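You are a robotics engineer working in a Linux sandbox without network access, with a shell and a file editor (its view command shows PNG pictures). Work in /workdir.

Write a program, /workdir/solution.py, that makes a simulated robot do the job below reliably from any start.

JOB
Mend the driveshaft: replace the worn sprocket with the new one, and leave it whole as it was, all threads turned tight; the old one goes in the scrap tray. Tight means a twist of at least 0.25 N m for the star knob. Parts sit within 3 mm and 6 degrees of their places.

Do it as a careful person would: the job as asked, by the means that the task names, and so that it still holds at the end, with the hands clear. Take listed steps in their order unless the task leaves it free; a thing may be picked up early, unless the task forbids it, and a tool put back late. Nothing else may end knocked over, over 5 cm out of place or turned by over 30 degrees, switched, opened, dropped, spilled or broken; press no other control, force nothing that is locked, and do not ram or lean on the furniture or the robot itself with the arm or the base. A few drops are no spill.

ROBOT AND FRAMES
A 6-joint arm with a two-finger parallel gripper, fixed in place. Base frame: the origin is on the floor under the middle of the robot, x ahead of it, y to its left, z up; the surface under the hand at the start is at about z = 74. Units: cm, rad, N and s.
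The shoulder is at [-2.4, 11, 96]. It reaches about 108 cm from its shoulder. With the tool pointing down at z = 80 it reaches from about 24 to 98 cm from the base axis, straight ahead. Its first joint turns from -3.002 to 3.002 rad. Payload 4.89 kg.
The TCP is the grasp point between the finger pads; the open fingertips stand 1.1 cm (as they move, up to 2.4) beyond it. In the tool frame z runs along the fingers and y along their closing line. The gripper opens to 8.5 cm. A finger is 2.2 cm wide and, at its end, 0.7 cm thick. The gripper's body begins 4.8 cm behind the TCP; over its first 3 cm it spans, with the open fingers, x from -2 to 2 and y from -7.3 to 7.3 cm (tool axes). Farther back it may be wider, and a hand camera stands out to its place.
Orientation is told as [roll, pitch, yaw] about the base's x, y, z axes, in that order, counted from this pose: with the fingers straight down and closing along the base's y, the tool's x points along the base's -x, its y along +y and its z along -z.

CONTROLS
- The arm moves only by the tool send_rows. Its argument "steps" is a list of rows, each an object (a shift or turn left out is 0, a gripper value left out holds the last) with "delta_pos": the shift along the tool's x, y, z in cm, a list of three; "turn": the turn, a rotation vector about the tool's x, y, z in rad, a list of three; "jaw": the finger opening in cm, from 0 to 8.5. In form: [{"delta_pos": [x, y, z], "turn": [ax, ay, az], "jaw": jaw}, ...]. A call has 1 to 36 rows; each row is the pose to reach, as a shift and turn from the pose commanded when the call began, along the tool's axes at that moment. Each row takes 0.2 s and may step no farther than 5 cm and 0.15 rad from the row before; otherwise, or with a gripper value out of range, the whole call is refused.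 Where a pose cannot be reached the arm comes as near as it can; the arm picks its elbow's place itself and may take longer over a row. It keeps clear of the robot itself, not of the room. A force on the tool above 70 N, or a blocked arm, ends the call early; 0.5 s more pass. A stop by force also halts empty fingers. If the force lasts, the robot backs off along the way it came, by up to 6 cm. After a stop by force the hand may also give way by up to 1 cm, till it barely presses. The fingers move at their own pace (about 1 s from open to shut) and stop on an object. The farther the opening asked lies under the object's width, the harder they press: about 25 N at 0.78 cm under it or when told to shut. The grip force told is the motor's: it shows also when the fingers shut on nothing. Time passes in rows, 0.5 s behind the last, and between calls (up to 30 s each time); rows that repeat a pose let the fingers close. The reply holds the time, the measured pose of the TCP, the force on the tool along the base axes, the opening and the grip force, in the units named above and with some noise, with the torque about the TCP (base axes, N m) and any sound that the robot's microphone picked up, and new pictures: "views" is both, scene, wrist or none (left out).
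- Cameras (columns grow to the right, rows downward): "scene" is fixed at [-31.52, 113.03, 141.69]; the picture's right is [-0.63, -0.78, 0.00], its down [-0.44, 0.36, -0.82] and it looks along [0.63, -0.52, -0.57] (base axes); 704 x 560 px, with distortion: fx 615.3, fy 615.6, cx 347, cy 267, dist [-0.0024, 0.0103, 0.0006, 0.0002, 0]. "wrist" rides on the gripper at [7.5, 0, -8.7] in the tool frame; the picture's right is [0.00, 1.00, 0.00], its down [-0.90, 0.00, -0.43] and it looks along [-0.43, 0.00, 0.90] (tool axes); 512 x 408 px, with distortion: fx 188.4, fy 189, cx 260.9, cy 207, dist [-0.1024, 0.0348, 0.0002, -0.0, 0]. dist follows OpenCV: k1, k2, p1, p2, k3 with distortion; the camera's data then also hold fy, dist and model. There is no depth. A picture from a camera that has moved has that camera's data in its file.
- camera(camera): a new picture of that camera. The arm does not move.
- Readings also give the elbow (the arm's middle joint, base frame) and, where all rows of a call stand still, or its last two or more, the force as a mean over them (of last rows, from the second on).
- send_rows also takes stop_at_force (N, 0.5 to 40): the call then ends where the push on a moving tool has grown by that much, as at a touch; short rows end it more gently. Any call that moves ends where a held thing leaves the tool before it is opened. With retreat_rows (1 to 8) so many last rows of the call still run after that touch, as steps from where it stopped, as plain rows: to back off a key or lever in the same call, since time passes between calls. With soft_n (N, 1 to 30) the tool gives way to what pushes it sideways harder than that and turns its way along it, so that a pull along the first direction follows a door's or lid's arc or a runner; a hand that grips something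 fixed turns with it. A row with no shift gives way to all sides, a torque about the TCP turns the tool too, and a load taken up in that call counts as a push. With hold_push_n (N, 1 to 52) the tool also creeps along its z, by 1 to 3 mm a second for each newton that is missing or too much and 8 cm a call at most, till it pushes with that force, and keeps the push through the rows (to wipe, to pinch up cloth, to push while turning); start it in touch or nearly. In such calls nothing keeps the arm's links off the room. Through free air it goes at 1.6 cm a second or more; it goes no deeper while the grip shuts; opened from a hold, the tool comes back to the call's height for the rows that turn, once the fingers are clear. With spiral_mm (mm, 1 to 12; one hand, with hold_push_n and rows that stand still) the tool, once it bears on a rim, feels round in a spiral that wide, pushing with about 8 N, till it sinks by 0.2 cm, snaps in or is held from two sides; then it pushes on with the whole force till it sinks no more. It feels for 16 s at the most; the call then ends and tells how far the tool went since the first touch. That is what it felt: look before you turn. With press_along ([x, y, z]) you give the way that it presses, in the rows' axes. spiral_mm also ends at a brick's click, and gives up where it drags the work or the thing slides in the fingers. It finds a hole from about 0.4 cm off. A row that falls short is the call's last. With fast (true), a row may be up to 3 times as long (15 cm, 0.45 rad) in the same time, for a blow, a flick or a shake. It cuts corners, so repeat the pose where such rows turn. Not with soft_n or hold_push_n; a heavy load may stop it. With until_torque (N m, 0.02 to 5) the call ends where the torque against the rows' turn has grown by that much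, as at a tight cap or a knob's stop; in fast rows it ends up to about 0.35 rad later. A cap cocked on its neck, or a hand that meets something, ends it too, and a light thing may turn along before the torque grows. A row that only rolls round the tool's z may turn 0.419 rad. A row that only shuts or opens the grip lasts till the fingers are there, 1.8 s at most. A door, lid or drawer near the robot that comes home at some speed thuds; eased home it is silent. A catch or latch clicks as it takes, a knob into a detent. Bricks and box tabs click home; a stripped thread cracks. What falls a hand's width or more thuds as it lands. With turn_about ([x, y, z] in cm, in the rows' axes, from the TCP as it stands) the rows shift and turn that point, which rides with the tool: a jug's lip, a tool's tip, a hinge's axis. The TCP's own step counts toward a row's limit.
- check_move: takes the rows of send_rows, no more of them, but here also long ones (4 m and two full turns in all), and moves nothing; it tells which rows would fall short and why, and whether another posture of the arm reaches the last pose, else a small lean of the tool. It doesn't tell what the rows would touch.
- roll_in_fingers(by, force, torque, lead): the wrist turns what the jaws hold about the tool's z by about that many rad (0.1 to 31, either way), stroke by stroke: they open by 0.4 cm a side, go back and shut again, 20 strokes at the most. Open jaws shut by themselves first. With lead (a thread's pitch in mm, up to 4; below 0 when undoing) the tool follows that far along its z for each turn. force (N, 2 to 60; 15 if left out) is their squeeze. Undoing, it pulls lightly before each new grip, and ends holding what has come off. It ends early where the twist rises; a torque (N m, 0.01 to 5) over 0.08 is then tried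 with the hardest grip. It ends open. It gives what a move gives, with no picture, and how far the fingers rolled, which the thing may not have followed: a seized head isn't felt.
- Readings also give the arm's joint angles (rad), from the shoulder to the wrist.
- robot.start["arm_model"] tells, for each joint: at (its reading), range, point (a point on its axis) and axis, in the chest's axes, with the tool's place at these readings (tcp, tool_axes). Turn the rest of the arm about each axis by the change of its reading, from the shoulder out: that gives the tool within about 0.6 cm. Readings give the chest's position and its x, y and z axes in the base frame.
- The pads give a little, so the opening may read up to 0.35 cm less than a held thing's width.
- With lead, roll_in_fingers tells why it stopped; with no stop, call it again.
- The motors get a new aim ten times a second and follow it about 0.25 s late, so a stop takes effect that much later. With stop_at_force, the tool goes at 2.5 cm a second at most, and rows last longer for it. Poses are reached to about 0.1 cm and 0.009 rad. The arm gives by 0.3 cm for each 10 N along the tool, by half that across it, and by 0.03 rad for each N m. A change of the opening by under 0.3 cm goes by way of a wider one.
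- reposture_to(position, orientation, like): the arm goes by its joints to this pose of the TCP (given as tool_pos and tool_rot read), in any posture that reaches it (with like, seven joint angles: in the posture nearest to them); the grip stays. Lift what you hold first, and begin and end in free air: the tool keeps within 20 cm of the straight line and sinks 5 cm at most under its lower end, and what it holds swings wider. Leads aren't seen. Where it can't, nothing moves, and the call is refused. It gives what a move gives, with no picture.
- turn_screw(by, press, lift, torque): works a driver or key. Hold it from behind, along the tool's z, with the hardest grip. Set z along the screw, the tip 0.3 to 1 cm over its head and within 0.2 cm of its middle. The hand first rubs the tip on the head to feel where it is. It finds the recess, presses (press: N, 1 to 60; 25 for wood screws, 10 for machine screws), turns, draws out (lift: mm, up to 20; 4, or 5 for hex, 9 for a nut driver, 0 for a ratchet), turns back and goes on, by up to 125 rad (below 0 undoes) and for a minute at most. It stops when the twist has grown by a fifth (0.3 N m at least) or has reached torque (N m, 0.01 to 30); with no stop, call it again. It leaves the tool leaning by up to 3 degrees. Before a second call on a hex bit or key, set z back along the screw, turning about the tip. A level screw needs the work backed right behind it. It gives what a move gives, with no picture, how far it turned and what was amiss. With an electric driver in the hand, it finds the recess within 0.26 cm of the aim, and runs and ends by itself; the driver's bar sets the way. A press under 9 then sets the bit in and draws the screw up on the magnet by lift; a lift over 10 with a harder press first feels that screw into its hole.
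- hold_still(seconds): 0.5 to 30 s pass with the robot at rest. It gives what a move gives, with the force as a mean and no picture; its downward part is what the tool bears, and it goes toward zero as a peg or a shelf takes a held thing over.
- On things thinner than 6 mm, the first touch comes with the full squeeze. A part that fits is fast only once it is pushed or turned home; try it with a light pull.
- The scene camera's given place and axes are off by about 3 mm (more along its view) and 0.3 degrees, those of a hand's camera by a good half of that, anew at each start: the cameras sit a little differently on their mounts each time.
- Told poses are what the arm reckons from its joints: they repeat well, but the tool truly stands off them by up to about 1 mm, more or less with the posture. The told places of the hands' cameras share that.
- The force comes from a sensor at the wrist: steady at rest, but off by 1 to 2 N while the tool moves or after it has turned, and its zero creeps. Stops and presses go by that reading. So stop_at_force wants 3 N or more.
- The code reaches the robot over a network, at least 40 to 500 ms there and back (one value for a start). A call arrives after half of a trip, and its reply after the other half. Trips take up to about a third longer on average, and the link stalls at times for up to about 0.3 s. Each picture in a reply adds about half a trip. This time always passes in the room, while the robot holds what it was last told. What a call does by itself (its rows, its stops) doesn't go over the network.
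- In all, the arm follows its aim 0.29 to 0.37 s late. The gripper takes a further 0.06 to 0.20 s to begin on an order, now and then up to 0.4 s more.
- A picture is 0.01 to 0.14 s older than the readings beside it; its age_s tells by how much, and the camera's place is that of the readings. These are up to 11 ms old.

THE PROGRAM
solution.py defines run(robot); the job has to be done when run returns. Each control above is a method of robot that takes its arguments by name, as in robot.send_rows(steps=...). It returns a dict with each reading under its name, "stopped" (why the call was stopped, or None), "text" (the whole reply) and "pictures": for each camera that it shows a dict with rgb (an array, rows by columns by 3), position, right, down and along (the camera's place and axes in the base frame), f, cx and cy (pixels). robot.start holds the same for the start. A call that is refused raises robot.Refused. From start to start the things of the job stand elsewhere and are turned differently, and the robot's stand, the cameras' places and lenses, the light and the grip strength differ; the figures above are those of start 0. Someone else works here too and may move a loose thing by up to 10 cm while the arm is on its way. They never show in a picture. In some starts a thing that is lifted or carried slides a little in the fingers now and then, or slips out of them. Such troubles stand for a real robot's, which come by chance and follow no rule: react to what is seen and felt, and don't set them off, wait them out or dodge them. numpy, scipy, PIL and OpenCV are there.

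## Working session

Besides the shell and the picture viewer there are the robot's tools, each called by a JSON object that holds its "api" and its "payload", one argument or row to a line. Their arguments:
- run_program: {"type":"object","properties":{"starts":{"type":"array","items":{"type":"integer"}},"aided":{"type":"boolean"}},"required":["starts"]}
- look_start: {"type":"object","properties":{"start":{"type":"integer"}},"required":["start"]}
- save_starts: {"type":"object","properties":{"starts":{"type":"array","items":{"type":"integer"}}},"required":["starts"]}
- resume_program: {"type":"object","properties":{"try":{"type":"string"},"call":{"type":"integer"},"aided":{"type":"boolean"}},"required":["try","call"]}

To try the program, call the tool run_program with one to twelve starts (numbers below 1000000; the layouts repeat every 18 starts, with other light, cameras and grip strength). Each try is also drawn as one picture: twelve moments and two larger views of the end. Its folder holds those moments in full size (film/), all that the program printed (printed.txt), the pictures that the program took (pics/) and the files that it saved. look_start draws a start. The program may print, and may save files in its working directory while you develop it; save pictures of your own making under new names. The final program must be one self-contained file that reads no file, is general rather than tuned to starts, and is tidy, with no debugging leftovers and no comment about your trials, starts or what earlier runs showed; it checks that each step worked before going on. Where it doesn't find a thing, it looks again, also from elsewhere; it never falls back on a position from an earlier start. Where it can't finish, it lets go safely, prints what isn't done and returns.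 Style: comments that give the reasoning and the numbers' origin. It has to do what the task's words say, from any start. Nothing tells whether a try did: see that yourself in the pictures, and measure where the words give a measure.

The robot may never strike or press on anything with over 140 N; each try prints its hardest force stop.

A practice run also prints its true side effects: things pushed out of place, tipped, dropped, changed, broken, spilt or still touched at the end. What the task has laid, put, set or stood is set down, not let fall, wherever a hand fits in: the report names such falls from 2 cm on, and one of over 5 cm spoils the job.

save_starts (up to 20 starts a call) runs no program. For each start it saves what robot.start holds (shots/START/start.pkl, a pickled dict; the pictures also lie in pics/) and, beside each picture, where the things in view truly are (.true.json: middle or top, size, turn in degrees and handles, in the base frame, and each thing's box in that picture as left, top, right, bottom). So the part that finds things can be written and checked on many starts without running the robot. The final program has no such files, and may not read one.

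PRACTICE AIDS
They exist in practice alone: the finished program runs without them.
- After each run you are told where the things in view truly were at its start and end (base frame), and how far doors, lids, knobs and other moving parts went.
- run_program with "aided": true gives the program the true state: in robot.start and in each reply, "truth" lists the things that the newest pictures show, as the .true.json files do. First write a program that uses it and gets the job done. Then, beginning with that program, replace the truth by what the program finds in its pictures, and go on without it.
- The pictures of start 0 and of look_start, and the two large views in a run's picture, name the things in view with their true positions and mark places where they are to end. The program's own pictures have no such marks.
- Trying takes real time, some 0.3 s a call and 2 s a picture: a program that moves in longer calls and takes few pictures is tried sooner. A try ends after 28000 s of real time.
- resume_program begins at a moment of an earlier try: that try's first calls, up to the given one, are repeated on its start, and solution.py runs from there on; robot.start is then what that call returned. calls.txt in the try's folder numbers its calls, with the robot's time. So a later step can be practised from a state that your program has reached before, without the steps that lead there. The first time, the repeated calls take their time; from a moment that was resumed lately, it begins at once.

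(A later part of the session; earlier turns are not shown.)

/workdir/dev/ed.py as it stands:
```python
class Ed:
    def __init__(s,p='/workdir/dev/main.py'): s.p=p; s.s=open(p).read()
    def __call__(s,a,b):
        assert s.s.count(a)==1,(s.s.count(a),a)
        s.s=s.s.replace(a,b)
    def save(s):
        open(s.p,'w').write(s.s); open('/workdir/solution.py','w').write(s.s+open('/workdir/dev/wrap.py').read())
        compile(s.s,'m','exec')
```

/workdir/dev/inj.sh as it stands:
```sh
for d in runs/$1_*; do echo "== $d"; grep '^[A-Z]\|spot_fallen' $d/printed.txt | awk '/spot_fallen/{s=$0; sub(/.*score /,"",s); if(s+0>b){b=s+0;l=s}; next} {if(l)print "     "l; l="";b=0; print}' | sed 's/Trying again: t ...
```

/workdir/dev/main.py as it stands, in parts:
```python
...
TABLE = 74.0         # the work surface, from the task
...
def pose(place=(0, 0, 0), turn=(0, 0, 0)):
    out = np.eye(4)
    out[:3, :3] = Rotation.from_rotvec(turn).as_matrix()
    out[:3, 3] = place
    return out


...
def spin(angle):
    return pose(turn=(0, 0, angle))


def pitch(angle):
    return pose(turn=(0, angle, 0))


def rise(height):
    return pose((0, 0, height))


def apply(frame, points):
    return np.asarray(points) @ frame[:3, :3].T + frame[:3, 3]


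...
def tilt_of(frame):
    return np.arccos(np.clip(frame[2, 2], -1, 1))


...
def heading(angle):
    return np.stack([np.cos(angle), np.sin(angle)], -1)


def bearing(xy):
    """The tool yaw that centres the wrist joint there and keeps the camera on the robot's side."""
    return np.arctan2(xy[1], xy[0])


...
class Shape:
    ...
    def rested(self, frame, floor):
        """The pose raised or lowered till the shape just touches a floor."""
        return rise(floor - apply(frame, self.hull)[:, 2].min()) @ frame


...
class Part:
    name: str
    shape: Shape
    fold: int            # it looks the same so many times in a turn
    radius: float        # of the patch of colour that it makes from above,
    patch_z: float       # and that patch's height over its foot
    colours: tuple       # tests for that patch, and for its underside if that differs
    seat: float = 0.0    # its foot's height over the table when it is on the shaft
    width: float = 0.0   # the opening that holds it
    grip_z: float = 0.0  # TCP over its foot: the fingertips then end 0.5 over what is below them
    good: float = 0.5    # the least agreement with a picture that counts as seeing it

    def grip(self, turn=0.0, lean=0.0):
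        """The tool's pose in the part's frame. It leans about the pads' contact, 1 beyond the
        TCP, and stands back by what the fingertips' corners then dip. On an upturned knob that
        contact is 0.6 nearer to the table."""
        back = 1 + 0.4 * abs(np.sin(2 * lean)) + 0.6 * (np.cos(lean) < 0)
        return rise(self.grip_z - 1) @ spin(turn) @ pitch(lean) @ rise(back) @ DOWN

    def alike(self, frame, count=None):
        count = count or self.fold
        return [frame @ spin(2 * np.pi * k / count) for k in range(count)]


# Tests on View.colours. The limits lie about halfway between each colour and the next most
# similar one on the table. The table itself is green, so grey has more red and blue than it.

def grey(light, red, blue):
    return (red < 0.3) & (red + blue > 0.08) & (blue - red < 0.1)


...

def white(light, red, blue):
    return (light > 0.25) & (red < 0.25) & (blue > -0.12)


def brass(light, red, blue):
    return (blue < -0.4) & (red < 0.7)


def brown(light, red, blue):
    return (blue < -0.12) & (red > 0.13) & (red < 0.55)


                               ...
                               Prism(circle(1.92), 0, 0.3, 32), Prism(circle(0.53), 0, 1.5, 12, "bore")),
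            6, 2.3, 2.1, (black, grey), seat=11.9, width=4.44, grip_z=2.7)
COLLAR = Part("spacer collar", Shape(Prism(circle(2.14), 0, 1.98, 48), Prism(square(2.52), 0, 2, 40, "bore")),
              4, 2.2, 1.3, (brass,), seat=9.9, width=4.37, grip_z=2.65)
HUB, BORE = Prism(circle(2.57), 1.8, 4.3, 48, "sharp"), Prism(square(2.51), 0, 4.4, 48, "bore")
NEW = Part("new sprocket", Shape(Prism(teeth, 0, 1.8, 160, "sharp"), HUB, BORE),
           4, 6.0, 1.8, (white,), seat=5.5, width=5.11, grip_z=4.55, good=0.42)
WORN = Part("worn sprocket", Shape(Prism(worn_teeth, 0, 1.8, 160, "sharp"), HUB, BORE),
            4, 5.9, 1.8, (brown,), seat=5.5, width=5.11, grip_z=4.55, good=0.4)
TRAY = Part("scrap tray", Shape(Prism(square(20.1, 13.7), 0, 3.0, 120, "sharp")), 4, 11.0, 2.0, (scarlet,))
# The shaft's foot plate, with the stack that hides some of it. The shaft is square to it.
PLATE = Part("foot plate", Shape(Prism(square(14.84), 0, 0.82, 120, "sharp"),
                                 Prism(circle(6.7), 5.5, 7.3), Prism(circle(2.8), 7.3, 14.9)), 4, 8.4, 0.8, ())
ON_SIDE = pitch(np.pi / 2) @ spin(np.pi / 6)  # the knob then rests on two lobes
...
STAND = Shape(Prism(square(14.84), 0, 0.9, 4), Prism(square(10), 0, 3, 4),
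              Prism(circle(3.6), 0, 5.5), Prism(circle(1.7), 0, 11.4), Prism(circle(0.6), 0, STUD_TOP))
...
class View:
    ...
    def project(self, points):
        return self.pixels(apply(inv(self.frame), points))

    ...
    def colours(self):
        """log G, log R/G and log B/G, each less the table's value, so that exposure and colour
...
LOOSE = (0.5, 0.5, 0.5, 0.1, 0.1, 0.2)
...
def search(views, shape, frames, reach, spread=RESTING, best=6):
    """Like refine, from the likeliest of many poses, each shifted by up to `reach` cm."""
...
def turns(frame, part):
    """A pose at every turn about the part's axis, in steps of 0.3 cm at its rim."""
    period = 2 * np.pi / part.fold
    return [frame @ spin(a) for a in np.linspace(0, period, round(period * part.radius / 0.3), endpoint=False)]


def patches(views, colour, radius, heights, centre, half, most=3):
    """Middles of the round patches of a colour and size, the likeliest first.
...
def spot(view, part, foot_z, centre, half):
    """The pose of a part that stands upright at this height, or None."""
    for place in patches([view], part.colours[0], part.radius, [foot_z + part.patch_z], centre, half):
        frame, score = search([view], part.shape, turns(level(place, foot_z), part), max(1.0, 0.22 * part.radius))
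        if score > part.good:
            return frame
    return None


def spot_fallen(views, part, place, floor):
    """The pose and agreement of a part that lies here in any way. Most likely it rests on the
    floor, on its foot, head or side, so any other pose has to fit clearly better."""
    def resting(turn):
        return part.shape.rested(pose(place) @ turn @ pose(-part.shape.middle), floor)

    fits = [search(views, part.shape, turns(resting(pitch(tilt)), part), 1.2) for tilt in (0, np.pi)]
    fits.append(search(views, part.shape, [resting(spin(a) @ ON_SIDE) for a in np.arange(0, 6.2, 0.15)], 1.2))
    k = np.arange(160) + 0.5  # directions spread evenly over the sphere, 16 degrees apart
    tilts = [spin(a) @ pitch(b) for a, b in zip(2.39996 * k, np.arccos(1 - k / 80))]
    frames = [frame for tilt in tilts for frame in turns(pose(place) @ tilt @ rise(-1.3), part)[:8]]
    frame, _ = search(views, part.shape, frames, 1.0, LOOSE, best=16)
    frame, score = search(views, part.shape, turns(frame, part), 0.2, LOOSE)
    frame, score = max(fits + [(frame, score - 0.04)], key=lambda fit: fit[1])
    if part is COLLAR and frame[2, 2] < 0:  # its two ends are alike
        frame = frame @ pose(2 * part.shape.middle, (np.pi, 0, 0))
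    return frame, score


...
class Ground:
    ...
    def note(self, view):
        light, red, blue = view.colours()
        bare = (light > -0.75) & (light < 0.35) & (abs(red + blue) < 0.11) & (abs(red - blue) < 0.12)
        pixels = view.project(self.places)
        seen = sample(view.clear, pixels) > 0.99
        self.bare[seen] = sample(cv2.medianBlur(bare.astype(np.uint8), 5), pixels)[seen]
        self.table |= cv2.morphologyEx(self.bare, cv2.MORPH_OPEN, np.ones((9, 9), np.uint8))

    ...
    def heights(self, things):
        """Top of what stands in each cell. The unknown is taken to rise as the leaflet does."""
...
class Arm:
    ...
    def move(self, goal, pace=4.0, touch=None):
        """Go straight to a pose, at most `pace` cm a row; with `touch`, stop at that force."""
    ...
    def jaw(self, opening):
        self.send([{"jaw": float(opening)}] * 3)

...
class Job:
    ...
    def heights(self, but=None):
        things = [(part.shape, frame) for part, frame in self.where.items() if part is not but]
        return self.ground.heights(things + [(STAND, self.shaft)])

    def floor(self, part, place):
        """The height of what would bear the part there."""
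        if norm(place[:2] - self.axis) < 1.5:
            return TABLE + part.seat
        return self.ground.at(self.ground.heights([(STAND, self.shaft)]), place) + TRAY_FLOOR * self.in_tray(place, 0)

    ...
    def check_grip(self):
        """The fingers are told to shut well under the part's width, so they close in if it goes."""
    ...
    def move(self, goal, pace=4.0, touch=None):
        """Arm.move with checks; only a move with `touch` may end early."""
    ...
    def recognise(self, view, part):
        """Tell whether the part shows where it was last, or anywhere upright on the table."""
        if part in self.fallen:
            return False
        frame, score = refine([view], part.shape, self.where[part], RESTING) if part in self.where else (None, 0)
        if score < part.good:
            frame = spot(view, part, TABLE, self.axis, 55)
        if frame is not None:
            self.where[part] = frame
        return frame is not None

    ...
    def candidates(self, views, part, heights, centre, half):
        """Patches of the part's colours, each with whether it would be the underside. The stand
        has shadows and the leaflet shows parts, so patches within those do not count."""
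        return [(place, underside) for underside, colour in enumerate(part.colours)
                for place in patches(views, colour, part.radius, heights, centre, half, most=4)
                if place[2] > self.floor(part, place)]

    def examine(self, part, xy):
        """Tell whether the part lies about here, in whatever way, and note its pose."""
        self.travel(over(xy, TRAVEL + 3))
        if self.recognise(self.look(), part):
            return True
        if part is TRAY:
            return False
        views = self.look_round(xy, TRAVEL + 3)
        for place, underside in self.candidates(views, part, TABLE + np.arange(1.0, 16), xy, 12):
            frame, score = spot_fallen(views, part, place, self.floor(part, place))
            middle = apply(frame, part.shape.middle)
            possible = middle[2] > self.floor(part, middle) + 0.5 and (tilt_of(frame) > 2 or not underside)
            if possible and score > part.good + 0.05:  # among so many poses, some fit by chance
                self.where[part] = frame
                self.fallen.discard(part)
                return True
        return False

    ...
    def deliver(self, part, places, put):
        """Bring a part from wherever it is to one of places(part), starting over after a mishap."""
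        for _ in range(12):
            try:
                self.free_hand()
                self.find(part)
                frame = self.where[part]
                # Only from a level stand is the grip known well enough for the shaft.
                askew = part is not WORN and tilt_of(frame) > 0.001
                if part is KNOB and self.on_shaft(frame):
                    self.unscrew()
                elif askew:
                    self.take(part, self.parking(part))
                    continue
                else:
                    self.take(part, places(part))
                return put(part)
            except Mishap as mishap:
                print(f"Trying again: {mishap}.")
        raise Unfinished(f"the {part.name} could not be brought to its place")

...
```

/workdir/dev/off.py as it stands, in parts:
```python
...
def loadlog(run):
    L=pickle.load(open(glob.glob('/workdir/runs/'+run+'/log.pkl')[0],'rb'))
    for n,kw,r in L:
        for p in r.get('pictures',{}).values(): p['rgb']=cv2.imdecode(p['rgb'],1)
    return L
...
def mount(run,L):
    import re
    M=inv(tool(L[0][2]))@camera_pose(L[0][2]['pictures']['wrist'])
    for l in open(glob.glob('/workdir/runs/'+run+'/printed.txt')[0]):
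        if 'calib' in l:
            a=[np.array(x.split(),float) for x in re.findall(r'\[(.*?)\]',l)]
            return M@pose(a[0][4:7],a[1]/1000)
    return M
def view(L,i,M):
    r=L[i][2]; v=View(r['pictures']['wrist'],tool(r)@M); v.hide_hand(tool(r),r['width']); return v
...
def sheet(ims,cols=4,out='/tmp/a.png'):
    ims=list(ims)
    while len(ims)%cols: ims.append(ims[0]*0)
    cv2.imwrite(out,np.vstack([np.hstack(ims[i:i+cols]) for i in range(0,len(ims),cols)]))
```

```bash
cd /workdir && grep -n '^[A-Z]' runs/018_start5/printed.txt; awk '/collar slipped/{f=1} f' runs/018_start5/printed.txt | grep -v 'look>look\|look_round\|spot_fallen' | cut -c1-190 | head -50
```

```text
92:INJECT star knob 0.5
96:Trying again: the star knob slipped out of the fingers.
163:Trying again: the spacer collar slipped out of the fingers.
229:Trying again: the spacer collar slipped out of the fingers.
277:Stopped: the spacer collar was not found. Not done: take the spacer collar off.
Trying again: the spacer collar slipped out of the fingers.
#133 find>examine>travel>lift t290 [39.29, 67.54, 93.01] [-0.002, -0.002, 1.049] F [0.4, 0.7, -0.1] Tz -0.01 w 8.53 0.1  
#134 find>examine>travel t292 [39.27, 67.51, 95.96] [-0.002, 0.0, 1.049] F [0.5, 0.5, -0.4] Tz -0.01 w 8.53 0.0  
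#145 take>travel t327 [39.31, 67.54, 96.0] [0.007, 0.002, 0.798] F [0.5, -0.3, 0.0] Tz 0.01 w 8.53 0.0  
#146 take>travel t329 [40.46, 68.67, 92.97] [0.002, 0.18, 0.787] F [0.3, 0.2, 0.7] Tz 0.02 w 8.53 0.0  
#147 take>jaw t330 [40.46, 68.67, 92.97] [0.002, 0.18, 0.787] F [0.4, -0.1, 0.7] Tz 0.02 w 6.64 0.1  
#148 take t332 [40.46, 68.7, 91.92] [0.003, 0.19, 0.78] F [1.0, 0.3, 0.4] Tz 0.02 w 6.64 0.1  
    fit spacer collar take>still_there>recognise>refine score 0.91 [39.32 67.57 84.89] y135.6 t20.7 | true [39.5, 67.8, 85.9] foot 84.1 y-45.0 t21
#150 take t335 [39.97, 68.13, 87.58] [0.004, 0.191, 0.791] F [-0.4, 0.4, 0.0] Tz 0.02 w 6.64 0.1  
    fit spacer collar take>still_there>recognise>refine score 0.90 [39.34 67.61 84.89] y135.7 t20.7 | true [39.5, 67.8, 85.9] foot 84.1 y-45.0 t21
#152 take>settle t337 [39.87, 68.14, 87.6] [0.008, 0.182, 0.799] F [-0.5, 0.2, -0.4] Tz 0.01 w 6.64 0.0  
#153 take>close_on>jaw t340 [39.87, 68.14, 87.61] [0.009, 0.181, 0.801] F [-0.5, 0.4, 0.2] Tz 0.01 w 4.35 43.7  
    search spacer collar take>search score 0.89 [39.29 67.67 84.89] y136.6 t20.7 | true [39.5, 67.8, 85.9] foot 84.2 y-45.0 t21
#155 take>lift>along_shaft t344 [39.87, 68.11, 91.79] [0.009, 0.181, 0.8] F [0.2, 0.5, -2.1] Tz -0.01 w 4.35 43.9  
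#156 free_hand>park>park>travel t346 [39.53, 48.45, 91.31] [0.009, 0.181, 0.8] F [0.2, 0.6, -1.6] Tz 0.0 w 4.35 43.2  
#157 free_hand>park>park>travel t348 [39.58, 48.42, 91.24] [-0.046, -0.175, 0.524] F [0.7, -0.6, -3.3] Tz 0.01 w 4.35 43.4  
#159 free_hand>park>park>travel t350 [39.52, 48.46, 91.18] [-0.046, -0.175, 0.524] F [1.0, -0.7, -3.6] Tz 0.02 w 4.35 43.6  
    fit spacer collar park>set_down>measure_held>refine score 0.88 [39.79 48.5  88.38] y120.1 t0.3 | true [39.7, 48.5, 89.4] foot 88.3 y-61.0 t3
#161 free_hand>park>park>set_down t353 [39.56, 48.48, 82.81] [-0.038, -0.18, 0.522] F [0.6, -1.1, -3.2] Tz 0.02 w 4.35 43.7  
#162 free_hand>park>park>set_down t356 [39.5, 48.5, 77.81] [-0.038, -0.178, 0.513] F [0.6, -0.4, -0.8] Tz 0.03 w 4.35 43.7  
#163 free_hand>park>park>set_down t359 [39.51, 48.45, 76.91] [-0.043, -0.173, 0.524] F [-0.1, 0.4, -0.2] Tz -0.02 w 4.35 43.6 STOP stopped in row 9: the force on the tool changed by as much 
#164 park>park>set_down>wait t360 [39.5, 48.45, 76.91] [-0.043, -0.173, 0.524] F [-0.2, 0.4, 0.0] Tz -0.02 w 4.35 44.1  
    fit spacer collar park>set_down>measure_held>refine score 0.92 [39.75 48.52 74.11] y120.1 t0.2 | true [39.7, 48.5, 75.1] foot 74.0 y-61.0 t3
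#166 park>set_down>release>jaw t363 [39.5, 48.45, 76.91] [-0.043, -0.173, 0.524] F [-0.2, 0.3, -0.6] Tz -0.01 w 6.55 0.1  
#167 free_hand>park>park>set_down t365 [38.72, 48.23, 81.33] [-0.043, -0.175, 0.524] F [0.0, 0.1, -1.0] Tz -0.04 w 6.55 0.1  
    fit spacer collar park>still_there>recognise>refine score 0.93 [39.74 48.48 74.  ] y119.1 t0.0 | true [39.7, 48.5, 75.0] foot 74.0 y-61.0 t0
#169 find>travel>lift t368 [38.73, 48.22, 92.96] [-0.043, -0.173, 0.524] F [-0.6, 0.2, -0.8] Tz -0.03 w 6.55 0.0  
#170 find>travel t370 [39.75, 48.47, 93.05] [-0.003, 0.0, 0.885] F [-0.7, 1.0, 0.9] Tz -0.03 w 6.55 0.0  
    fit spacer collar find>recognise>refine score 0.93 [39.72 48.47 74.  ] y118.8 t0.0 | true [39.7, 48.5, 75.0] foot 74.0 y-61.0 t0
#172 take>travel t372 [39.73, 48.5, 93.05] [0.004, 0.004, 0.761] F [-1.2, 0.2, 0.5] Tz -0.02 w 6.55 0.0  
#173 take>jaw t374 [39.74, 48.49, 93.04] [0.004, 0.005, 0.759] F [-1.2, 0.6, 0.2] Tz -0.02 w 6.55 0.0  
#174 take t376 [39.82, 48.53, 81.14] [0.002, -0.005, 0.768] F [-1.0, 0.5, 0.9] Tz -0.01 w 6.55 0.1  
    fit spacer collar take>still_there>recognise>refine score 0.96 [39.77 48.51 74.  ] y118.5 t0.0 | true [39.7, 48.5, 75.0] foot 74.0 y-61.0 t0
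#176 take t379 [39.73, 48.45, 76.64] [-0.003, 0.002, 0.759] F [0.1, -0.1, -0.1] Tz 0.01 w 6.55 0.0  
    fit spacer collar take>still_there>recognise>refine score 0.95 [39.75 48.5  74.  ] y118.9 t0.0 | true [39.7, 48.5, 75.0] foot 74.0 y-61.0 t0
#178 take>close_on>jaw t382 [39.72, 48.45, 76.64] [-0.003, 0.002, 0.759] F [0.3, -0.3, 0.7] Tz -0.01 w 4.35 43.5  
    search spacer collar take>search score 0.95 [39.75 48.49 74.  ] y118.5 t0.0 | true [39.7, 48.5, 75.0] foot 74.0 y-61.0 t0
#180 take>lift t386 [39.7, 48.38, 89.65] [-0.003, 0.002, 0.759] F [-0.6, -0.1, 0.2] Tz 0.01 w 2.75 0.0 STOP stopped in row 8: the held thing left the tool; the commanded pose is now the meas
#181 take>lift>wait t387 [39.71, 48.4, 89.6] [-0.003, 0.002, 0.759] F [-0.2, 0.1, 0.3] Tz 0.0 w 2.75 0.1  
#182 take>lift>check_grip>jaw t389 [39.71, 48.4, 89.61] [-0.003, 0.002, 0.759] F [-0.3, -0.1, 0.0] Tz 0.0 w 8.53 0.1  
Trying again: the spacer collar slipped out of the fingers.
#183 find>examine>travel>lift t390 [39.69, 48.4, 93.01] [-0.003, 0.002, 0.759] F [-0.1, -0.4, -0.8] Tz -0.02 w 8.53 0.0  
#184 find>examine>travel t392 [39.68, 48.44, 95.98] [0.0, -0.003, 0.887] F [0.0, 0.0, 0.3] Tz -0.04 w 8.53 0.1  
#195 find>wide_views>travel t407 [39.76, 48.44, 96.03] [0.005, -0.001, 0.883] F [-0.1, 0.6, -0.2] Tz -0.02 w 8.53 0.0  
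#196 find>wide_views>travel t409 [39.68, 48.39, 106.03] [0.005, -0.002, 0.882] F [-0.3, 0.0, -0.2] Tz -0.02 w 8.53 0.0  
#198 find>examine>travel t412 [40.04, 48.85, 96.01] [0.005, 0.005, 0.89] F [-0.4, 0.2, 0.7] Tz 0.0 w 8.53 0.0  
#209 find>wide_views>look_from_room camera
#210 find>wide_views>travel t428 [40.21, 48.75, 96.0] [0.005, -0.004, 0.892] F [-0.4, 0.3, 0.5] Tz -0.02 w 8.53 0.1  
#211 find>wide_views>travel t430 [27.14, 46.79, 106.04] [0.0, 0.003, 1.042] F [-0.3, 0.9, 0.2] Tz -0.04 w 8.53 0.0  
#213 find>wide_views>travel t435 [17.1, 76.81, 105.9] [-0.002, -0.002, 1.353] F [-0.5, 0.7, 0.8] Tz -0.04 w 8.53 0.0  
```

```bash
cd /workdir && sed -n 229,246p runs/018_start5/printed.txt | cut -c1-150 | grep look\>; cat > /tmp/v.py <<'E'
import sys,re,os; sys.path.insert(0,'dev')
from off import *
run='018_start5'
L=loadlog(run); M=mount(run,L)
V=[view(L,i,M) for i in (188,191,194)]
print(patches(V,brass,2.2,TABLE+np.arange(1.,16),(39.7,48.4),12,4))
ims=[v.picture['rgb'][:,:,::-1] for v in V]
for v in V:
    col=v.colours(); uv=v.project(np.array([39.7+1.8,48.4,76])).astype(int); print(col[:,uv[1],uv[0]])
    ims.append(np.dstack([brass(*col)*255,brown(*col)*120,(1-v.clear)*255]).astype('u1'))
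sheet([i[:260] for i in ims],3)
E
python /tmp/v.py
```

```text
#185 find>examine>look>look t393 [39.69, 48.45, 96.0] [0.0, -0.003, 0.887] F [0.3, 0.0, 0.1] Tz -0.03 w 8.53 0.0  
#188 examine>look_round>look>look t397 [39.79, 48.43, 95.97] [0.003, 0.003, 2.489] F [-1.7, 2.0, 2.6] Tz -0.07 w 8.53 0.1  
#191 examine>look_round>look>look t401 [39.77, 48.44, 95.97] [-0.007, 0.0, 0.886] F [-0.2, 0.1, 0.5] Tz -0.02 w 8.53 0.1  
#194 examine>look_round>look>look t405 [39.77, 48.44, 96.03] [0.0, 0.005, -0.719] F [2.8, -2.7, -3.6] Tz 0.06 w 8.53 0.0  
#197 find>wide_views>look>look t410 [39.68, 48.39, 106.03] [-0.004, -0.007, 0.881] F [-0.2, -0.1, 0.1] Tz -0.02 w 8.53 0.0  
#199 find>examine>look>look t413 [40.03, 48.84, 96.01] [0.005, 0.004, 0.89] F [-0.4, 0.1, 0.6] Tz -0.01 w 8.53 0.1  
[]
[ 0.49  0.11 -0.38]
[-0.13  0.31 -0.75]
[ 0.44  0.11 -0.23]
```

View /tmp/a.png

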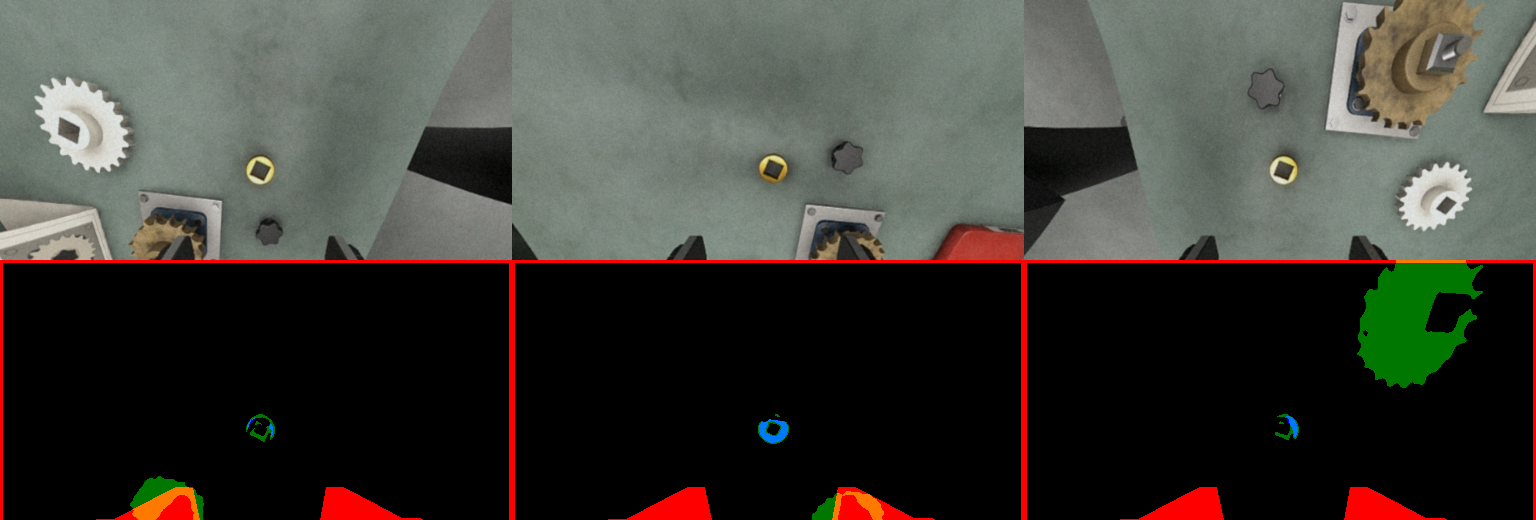

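```bash
cd /workdir && python - <<'E'
import sys; sys.path.insert(0,'dev')
from ed import Ed
rep=Ed()
a=rep.s.index("def grey("); b=rep.s.index("def white(")
rep.s=rep.s[:a]+'''def green(light, red, blue):
    return (light > -0.75) & (light < 0.35) & (abs(red + blue) < 0.11) & (abs(red - blue) < 0.12)


def not_green(light, red, blue):
    return ~green(light, red, blue)


def black(light, red, blue):
    return (light < -0.5) & (red < 0.3) & (red + blue > 0.08) & (blue - red < 0.1)


'''+rep.s[b:]
rep("The table itself is green, so grey has more red and blue than it.","The table itself is green, so black has more red and blue than it.")
rep("    return (blue < -0.4) & (red < 0.7)\n","    return (blue < np.where(light > 0.35, -0.15, -0.4)) & (red < 0.7)  # it is paler where it shines\n")
rep("    colours: tuple       # tests for that patch, and for its underside if that differs\n","    colour: callable     # the test for that patch\n")
rep("(black, grey)","black"); rep("(brass,)","brass"); rep("(white,)","white"); rep("(brown,)","brown"); rep("(scarlet,)","scarlet"); rep("0.8, ())","0.8, not_green)")
rep("part.colours[0]","part.colour")
rep("""        light, red, blue = view.colours()
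        bare = (light > -0.75) & (light < 0.35) & (abs(red + blue) < 0.11) & (abs(red - blue) < 0.12)
""","""        bare = green(*view.colours())
""")
rep("self.ground.heights([(STAND, self.shaft)]), place)","self.heights(but=part), place)")
a=rep.s.index('        """Patches of the part\'s colours, each'); b=rep.s.index("    def examine(")
rep.s=rep.s[:a]+'''        """Patches of the part's size, with whether they have its colour; glare or an underside
        may lack it. Patches within other things do not count, for the leaflet shows parts too."""
        return [(place, colour is part.colour) for colour in (part.colour, not_green)
                for place in patches(views, colour, part.radius, heights, centre, half, most=4)
                if place[2] > self.floor(part, place) + 0.5]

'''+rep.s[b:]
a=rep.s.index("        for place, underside in self.candidates"); b=rep.s.index("                self.where[part] = frame\n                self.fallen.discard")
rep.s=rep.s[:a]+'''        for place, coloured in self.candidates(views, part, TABLE + np.arange(1.0, 16), xy, 12):
            frame, score = spot_fallen(views, part, place, self.floor(part, place), any_way=coloured)
            middle = apply(frame, part.shape.middle)
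            # Among so many poses some fit by chance, so ask for more than usual.
            if middle[2] > self.floor(part, middle) + 0.5 and score > part.good + (0.05 if coloured else 0.1):
'''+rep.s[b:]
a=rep.s.index("def spot_fallen("); b=rep.s.index("    if part is COLLAR and frame[2, 2] < 0")
rep.s=rep.s[:a]+'''def spot_fallen(views, part, place, floor, any_way):
    """The pose and agreement of a part that lies here: on its foot or head, or nearly so, or
    even in any way. One that does not rest on the floor has to fit clearly better."""
    def turned(turn):
        return pose(place) @ turn @ pose(-part.shape.middle)

    fits = [search(views, part.shape, turns(part.shape.rested(turned(pitch(tilt)), floor), part), 1.2)
            for tilt in (0, np.pi)]
    if any_way:
        frames = [part.shape.rested(turned(spin(a) @ ON_SIDE), floor) for a in np.arange(0, 6.2, 0.15)]
        fits.append(search(views, part.shape, frames, 1.2))
    k = np.arange(160) + 0.5  # directions spread evenly over the sphere, 16 degrees apart
    tilts = [spin(a) @ pitch(b) for a, b in zip(2.39996 * k, np.arccos(1 - k / 80)) if any_way or np.sin(b) < 0.3]
    frames = [frame for tilt in tilts for frame in turns(pose(place) @ tilt @ rise(-1.3), part)[:8]]
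    frame, _ = search(views, part.shape, frames, 1.0, LOOSE, best=16)
    frame, score = search(views, part.shape, turns(frame, part), 0.2, LOOSE)
    frame, score = max(fits + [(frame, score - 0.04)], key=lambda fit: fit[1])
'''+rep.s[b:]
rep("askew = part is not WORN and tilt_of(frame) > 0.001","askew = part is not WORN and tilt_of(frame) > (0.001 if places == self.seats else 1)")
rep.save()
E
cat > dev/inject.py <<'E'

# ---- development only: lets parts go on purpose, to exercise the recovery
_take=Job.take; _left={WORN:2,NEW:1}; _rng=[None]
def take(self,part,goals):
    if _rng[0] is None: _rng[0]=np.random.default_rng(int(_log.start['pictures']['wrist']['rgb'].sum()))
    rng=_rng[0]; up=tilt_of(self.where[part])<0.3
    _take(self,part,goals)
    if _left.get(part) and up:
        _left[part]-=1; t=self.arm.tool; d=rng.choice([0.3,1,2.5,8] if part is WORN else [0.3,1,8]); a=bearing(self.axis)+np.pi+rng.uniform(-1.5,1.5)
        self.arm.move(pose(np.r_[self.axis+d*heading(a)-(t@self.in_hand)[:2,3],0])@t)
        print('INJECT',part.name,d)
        self.arm.jaw(part.width+1); self.arm.jaw(part.width-1.6); self.check_grip()
Job.take=take
_steps=Job.steps
Job.steps=lambda self:_steps(self)[:5]
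E
cat dev/main.py dev/wrap.py dev/inject.py > solution.py
```

```text
(no output)
```

{"api": "run_program", "payload": {
  "starts": [0,1,3,4,5,8],
  "aided": true
}}

```text
start 0: the program ran to its end; ended at 662 s after 258 calls; force stops 0; side effects: none; picture: runs/019_start0/film.png
truly, at the start (base frame, cm): new sprocket middle [36.5, 43.2, 76.2], turned 131.0 degrees; spacer collar middle [39.2, 60.5, 84.9], turned -45.0 degrees; star knob middle [39.2, 60.5, 87.3], turned -45.0 degrees; worn sprocket middle [39.2, 60.5, 81.7], turned -45.0 degrees; scrap tray top [18.4, 86.3, 74.4], turned -45.0 degrees
truly, at the end (base frame, cm): new sprocket middle [61.7, 10.1, 76.2], turned 135.0 degrees; spacer collar middle [21.3, 42.4, 75.0], turned -31.0 degrees; star knob middle [23.7, 52.9, 75.4], turned 120.0 degrees; worn sprocket middle [18.9, 86.3, 76.6], turned -105.0 degrees

start 1: the program ran to its end; ended at 626 s after 271 calls; force stops 0; side effects: none; picture: runs/019_start1/film.png
truly, at the start (base frame, cm): new sprocket middle [48.8, 39.2, 76.2], turned 102.0 degrees; spacer collar middle [35.7, 56.9, 84.9], turned -45.0 degrees; star knob middle [35.7, 56.9, 87.3], turned -45.0 degrees; worn sprocket middle [35.7, 56.9, 81.7], turned -45.0 degrees; scrap tray top [14.8, 82.7, 74.4], turned -45.0 degrees
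truly, at the end (base frame, cm): new sprocket middle [21.7, 47.6, 76.3], turned 128.0 degrees; spacer collar middle [16.8, 52.1, 75.0], turned -37.0 degrees; star knob middle [25.8, 42.8, 75.4], turned 122.0 degrees; worn sprocket middle [14.9, 83.3, 76.6], turned 15.0 degrees

start 3: the program ran to its end; ended at 610 s after 272 calls; force stops 0; side effects: none; picture: runs/019_start3/film.png
truly, at the start (base frame, cm): new sprocket middle [70.8, 37.2, 76.2], turned -14.0 degrees; spacer collar middle [46.3, 53.4, 84.9], turned -45.0 degrees; star knob middle [46.3, 53.4, 87.3], turned -45.0 degrees; worn sprocket middle [46.3, 53.4, 81.7], turned -45.0 degrees; scrap tray top [25.5, 79.2, 74.4], turned -45.0 degrees
truly, at the end (base frame, cm): new sprocket middle [46.3, 53.4, 81.7], turned -45.0 degrees; spacer collar middle [43.8, 34.4, 75.0], turned -61.0 degrees; star knob middle [35.2, 41.3, 75.4], turned 90.0 degrees; worn sprocket middle [26.0, 78.6, 76.6], turned -78.0 degrees; scrap tray top [25.5, 79.2, 74.4], turned -45.0 degrees; leaflet middle [55.3, 89.4, 87.3], turned -36.0 degrees

start 4: the program ran to its end; ended at 311 s after 144 calls; force stops 0; side effects: drive worn was dropped, not set down; picture: runs/019_start4/film.png
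truly, at the start (base frame, cm): new sprocket middle [70.8, 54.5, 76.2], turned -113.0 degrees; spacer collar middle [53.4, 67.5, 84.9], turned -45.0 degrees; star knob middle [53.4, 67.5, 87.3], turned -45.0 degrees; worn sprocket middle [53.4, 67.5, 81.7], turned -45.0 degrees; scrap tray top [32.5, 93.3, 74.4], turned -45.0 degrees
truly, at the end (base frame, cm): new sprocket middle [70.8, 54.5, 76.2], turned -113.0 degrees; spacer collar middle [51.9, 48.5, 75.0], turned -60.0 degrees; star knob middle [42.9, 54.9, 75.4], turned 90.0 degrees; worn sprocket middle [41.9, 75.3, 76.2], turned 177.0 degrees; scrap tray top [31.3, 94.6, 74.4], turned -49.0 degrees; leaflet middle [73.6, 88.7, 87.3], turned -36.0 degrees

start 5: the program ran to its end; ended at 372 s after 157 calls; force stops 0; side effects: drive worn was dropped, not set down; picture: runs/019_start5/film.png
truly, at the start (base frame, cm): new sprocket middle [60.8, 65.2, 76.2], turned 22.0 degrees; spacer collar middle [39.3, 67.5, 84.9], turned -45.0 degrees; star knob middle [39.3, 67.5, 87.3], turned -45.0 degrees; worn sprocket middle [39.3, 67.5, 81.7], turned -45.0 degrees; scrap tray top [18.4, 93.3, 74.4], turned -45.0 degrees
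truly, at the end (base frame, cm): new sprocket middle [60.8, 65.2, 76.2], turned 22.0 degrees; spacer collar middle [39.8, 48.5, 75.0], turned -60.0 degrees; star knob middle [29.6, 52.4, 75.4], turned 100.0 degrees; worn sprocket middle [21.0, 57.9, 76.2], turned -8.0 degrees; scrap tray top [18.4, 93.3, 74.4], turned -45.0 degrees

start 8: the program ran to its end; ended at 423 s after 194 calls; force stops 0; side effects: none; picture: runs/019_start8/film.png
truly, at the start (base frame, cm): new sprocket middle [67.7, 41.4, 76.2], turned -51.0 degrees; spacer collar middle [53.4, 60.4, 84.9], turned -45.0 degrees; star knob middle [53.4, 60.4, 87.3], turned -45.0 degrees; worn sprocket middle [53.4, 60.4, 81.7], turned -45.0 degrees; scrap tray top [32.5, 86.3, 74.4], turned -45.0 degrees
truly, at the end (base frame, cm): new sprocket middle [67.7, 41.4, 76.2], turned -51.0 degrees; spacer collar middle [50.9, 41.4, 75.0], turned -61.0 degrees; star knob middle [42.4, 48.4, 75.4], turned 90.0 degrees; worn sprocket middle [30.4, 57.2, 76.2], turned 151.0 degrees; scrap tray top [30.2, 88.7, 74.4], turned -54.0 degrees; scrap tray middle [30.2, 88.7, 75.5], turned -54.0 degrees
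```

```bash
cd /workdir && sh dev/inj.sh 019
```

```text
== runs/019_start0
INJECT worn sprocket 8.0
     0.71 [62.24 41.87 78.47] y176.3 t179.5 | true [62.2, 41.9, 76.2] foot 74.0 y176.0 t180
INJECT new sprocket 0.3
     0.91 [61.71 10.13 78.4 ] y-45.1 t180.0 | true [61.7, 10.1, 76.2] foot 74.0 y135.0 t180
Stopped: the new sprocket lies so that it cannot be gripped. Not done: fit the new sprocket.
== runs/019_start1
INJECT worn sprocket 0.3
     0.69 [35.55 56.93 85.36] y-139.2 t33.4 | true [34.3, 57.0, 87.2] foot 80.6 y-49.0 t33
INJECT new sprocket 1.0
     0.58 [47.69 68.88 87.42] y-60.6 t82.4 | true [21.7, 47.6, 76.3] foot 73.8 y128.0 t177
new sprocket is not where it was seen.
     0.89 [21.7 47.6 78.4] y-51.8 t180.0 | true [21.7, 47.6, 76.3] foot 73.8 y128.0 t177
Stopped: the new sprocket lies so that it cannot be gripped. Not done: fit the new sprocket.
== runs/019_start3
INJECT worn sprocket 8.0
     0.67 [33.64 55.92 75.  ] y134.0 t8.1 | true [33.4, 56.1, 77.2] foot 73.8 y-46.0 t9
INJECT worn sprocket 0.3
     0.71 [46.37 52.96 85.3 ] y-34.9 t27.0 | true [46.7, 52.0, 87.2] foot 81.4 y-28.0 t27
INJECT new sprocket 8.0
     0.84 [45.86 40.06 75.86] y72.0 t2.7 | true [46.0, 40.1, 78.0] foot 75.5 y-18.0 t3
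The drive shaft is mended.
== runs/019_start4
INJECT worn sprocket 2.5
     0.70 [41.88 75.35 78.4 ] y-3.6 t180.0 | true [41.9, 75.3, 76.2] foot 74.0 y177.0 t180
Stopped: the worn sprocket lies so that it cannot be gripped. Not done: put the worn sprocket in the scrap tray; fit the new sprocket.
== runs/019_start5
INJECT worn sprocket 1.0
     0.74 [21.   57.91 78.48] y-98.3 t179.1 | true [21.0, 57.9, 76.2] foot 74.0 y-8.0 t180
Stopped: the worn sprocket lies so that it cannot be gripped. Not done: put the worn sprocket in the scrap tray; fit the new sprocket.
== runs/019_start8
INJECT worn sprocket 2.5
     0.70 [32.99 73.8  78.61] y75.2 t176.1 | true [32.9, 73.9, 76.4] foot 73.6 y165.0 t176
Trying again: with this grip the worn sprocket cannot be brought to its place.
     0.72 [30.45 57.17 78.49] y-28.8 t179.7 | true [30.4, 57.2, 76.2] foot 74.0 y151.0 t180
Stopped: the worn sprocket lies so that it cannot be gripped. Not done: put the worn sprocket in the scrap tray; fit the new sprocket.
```

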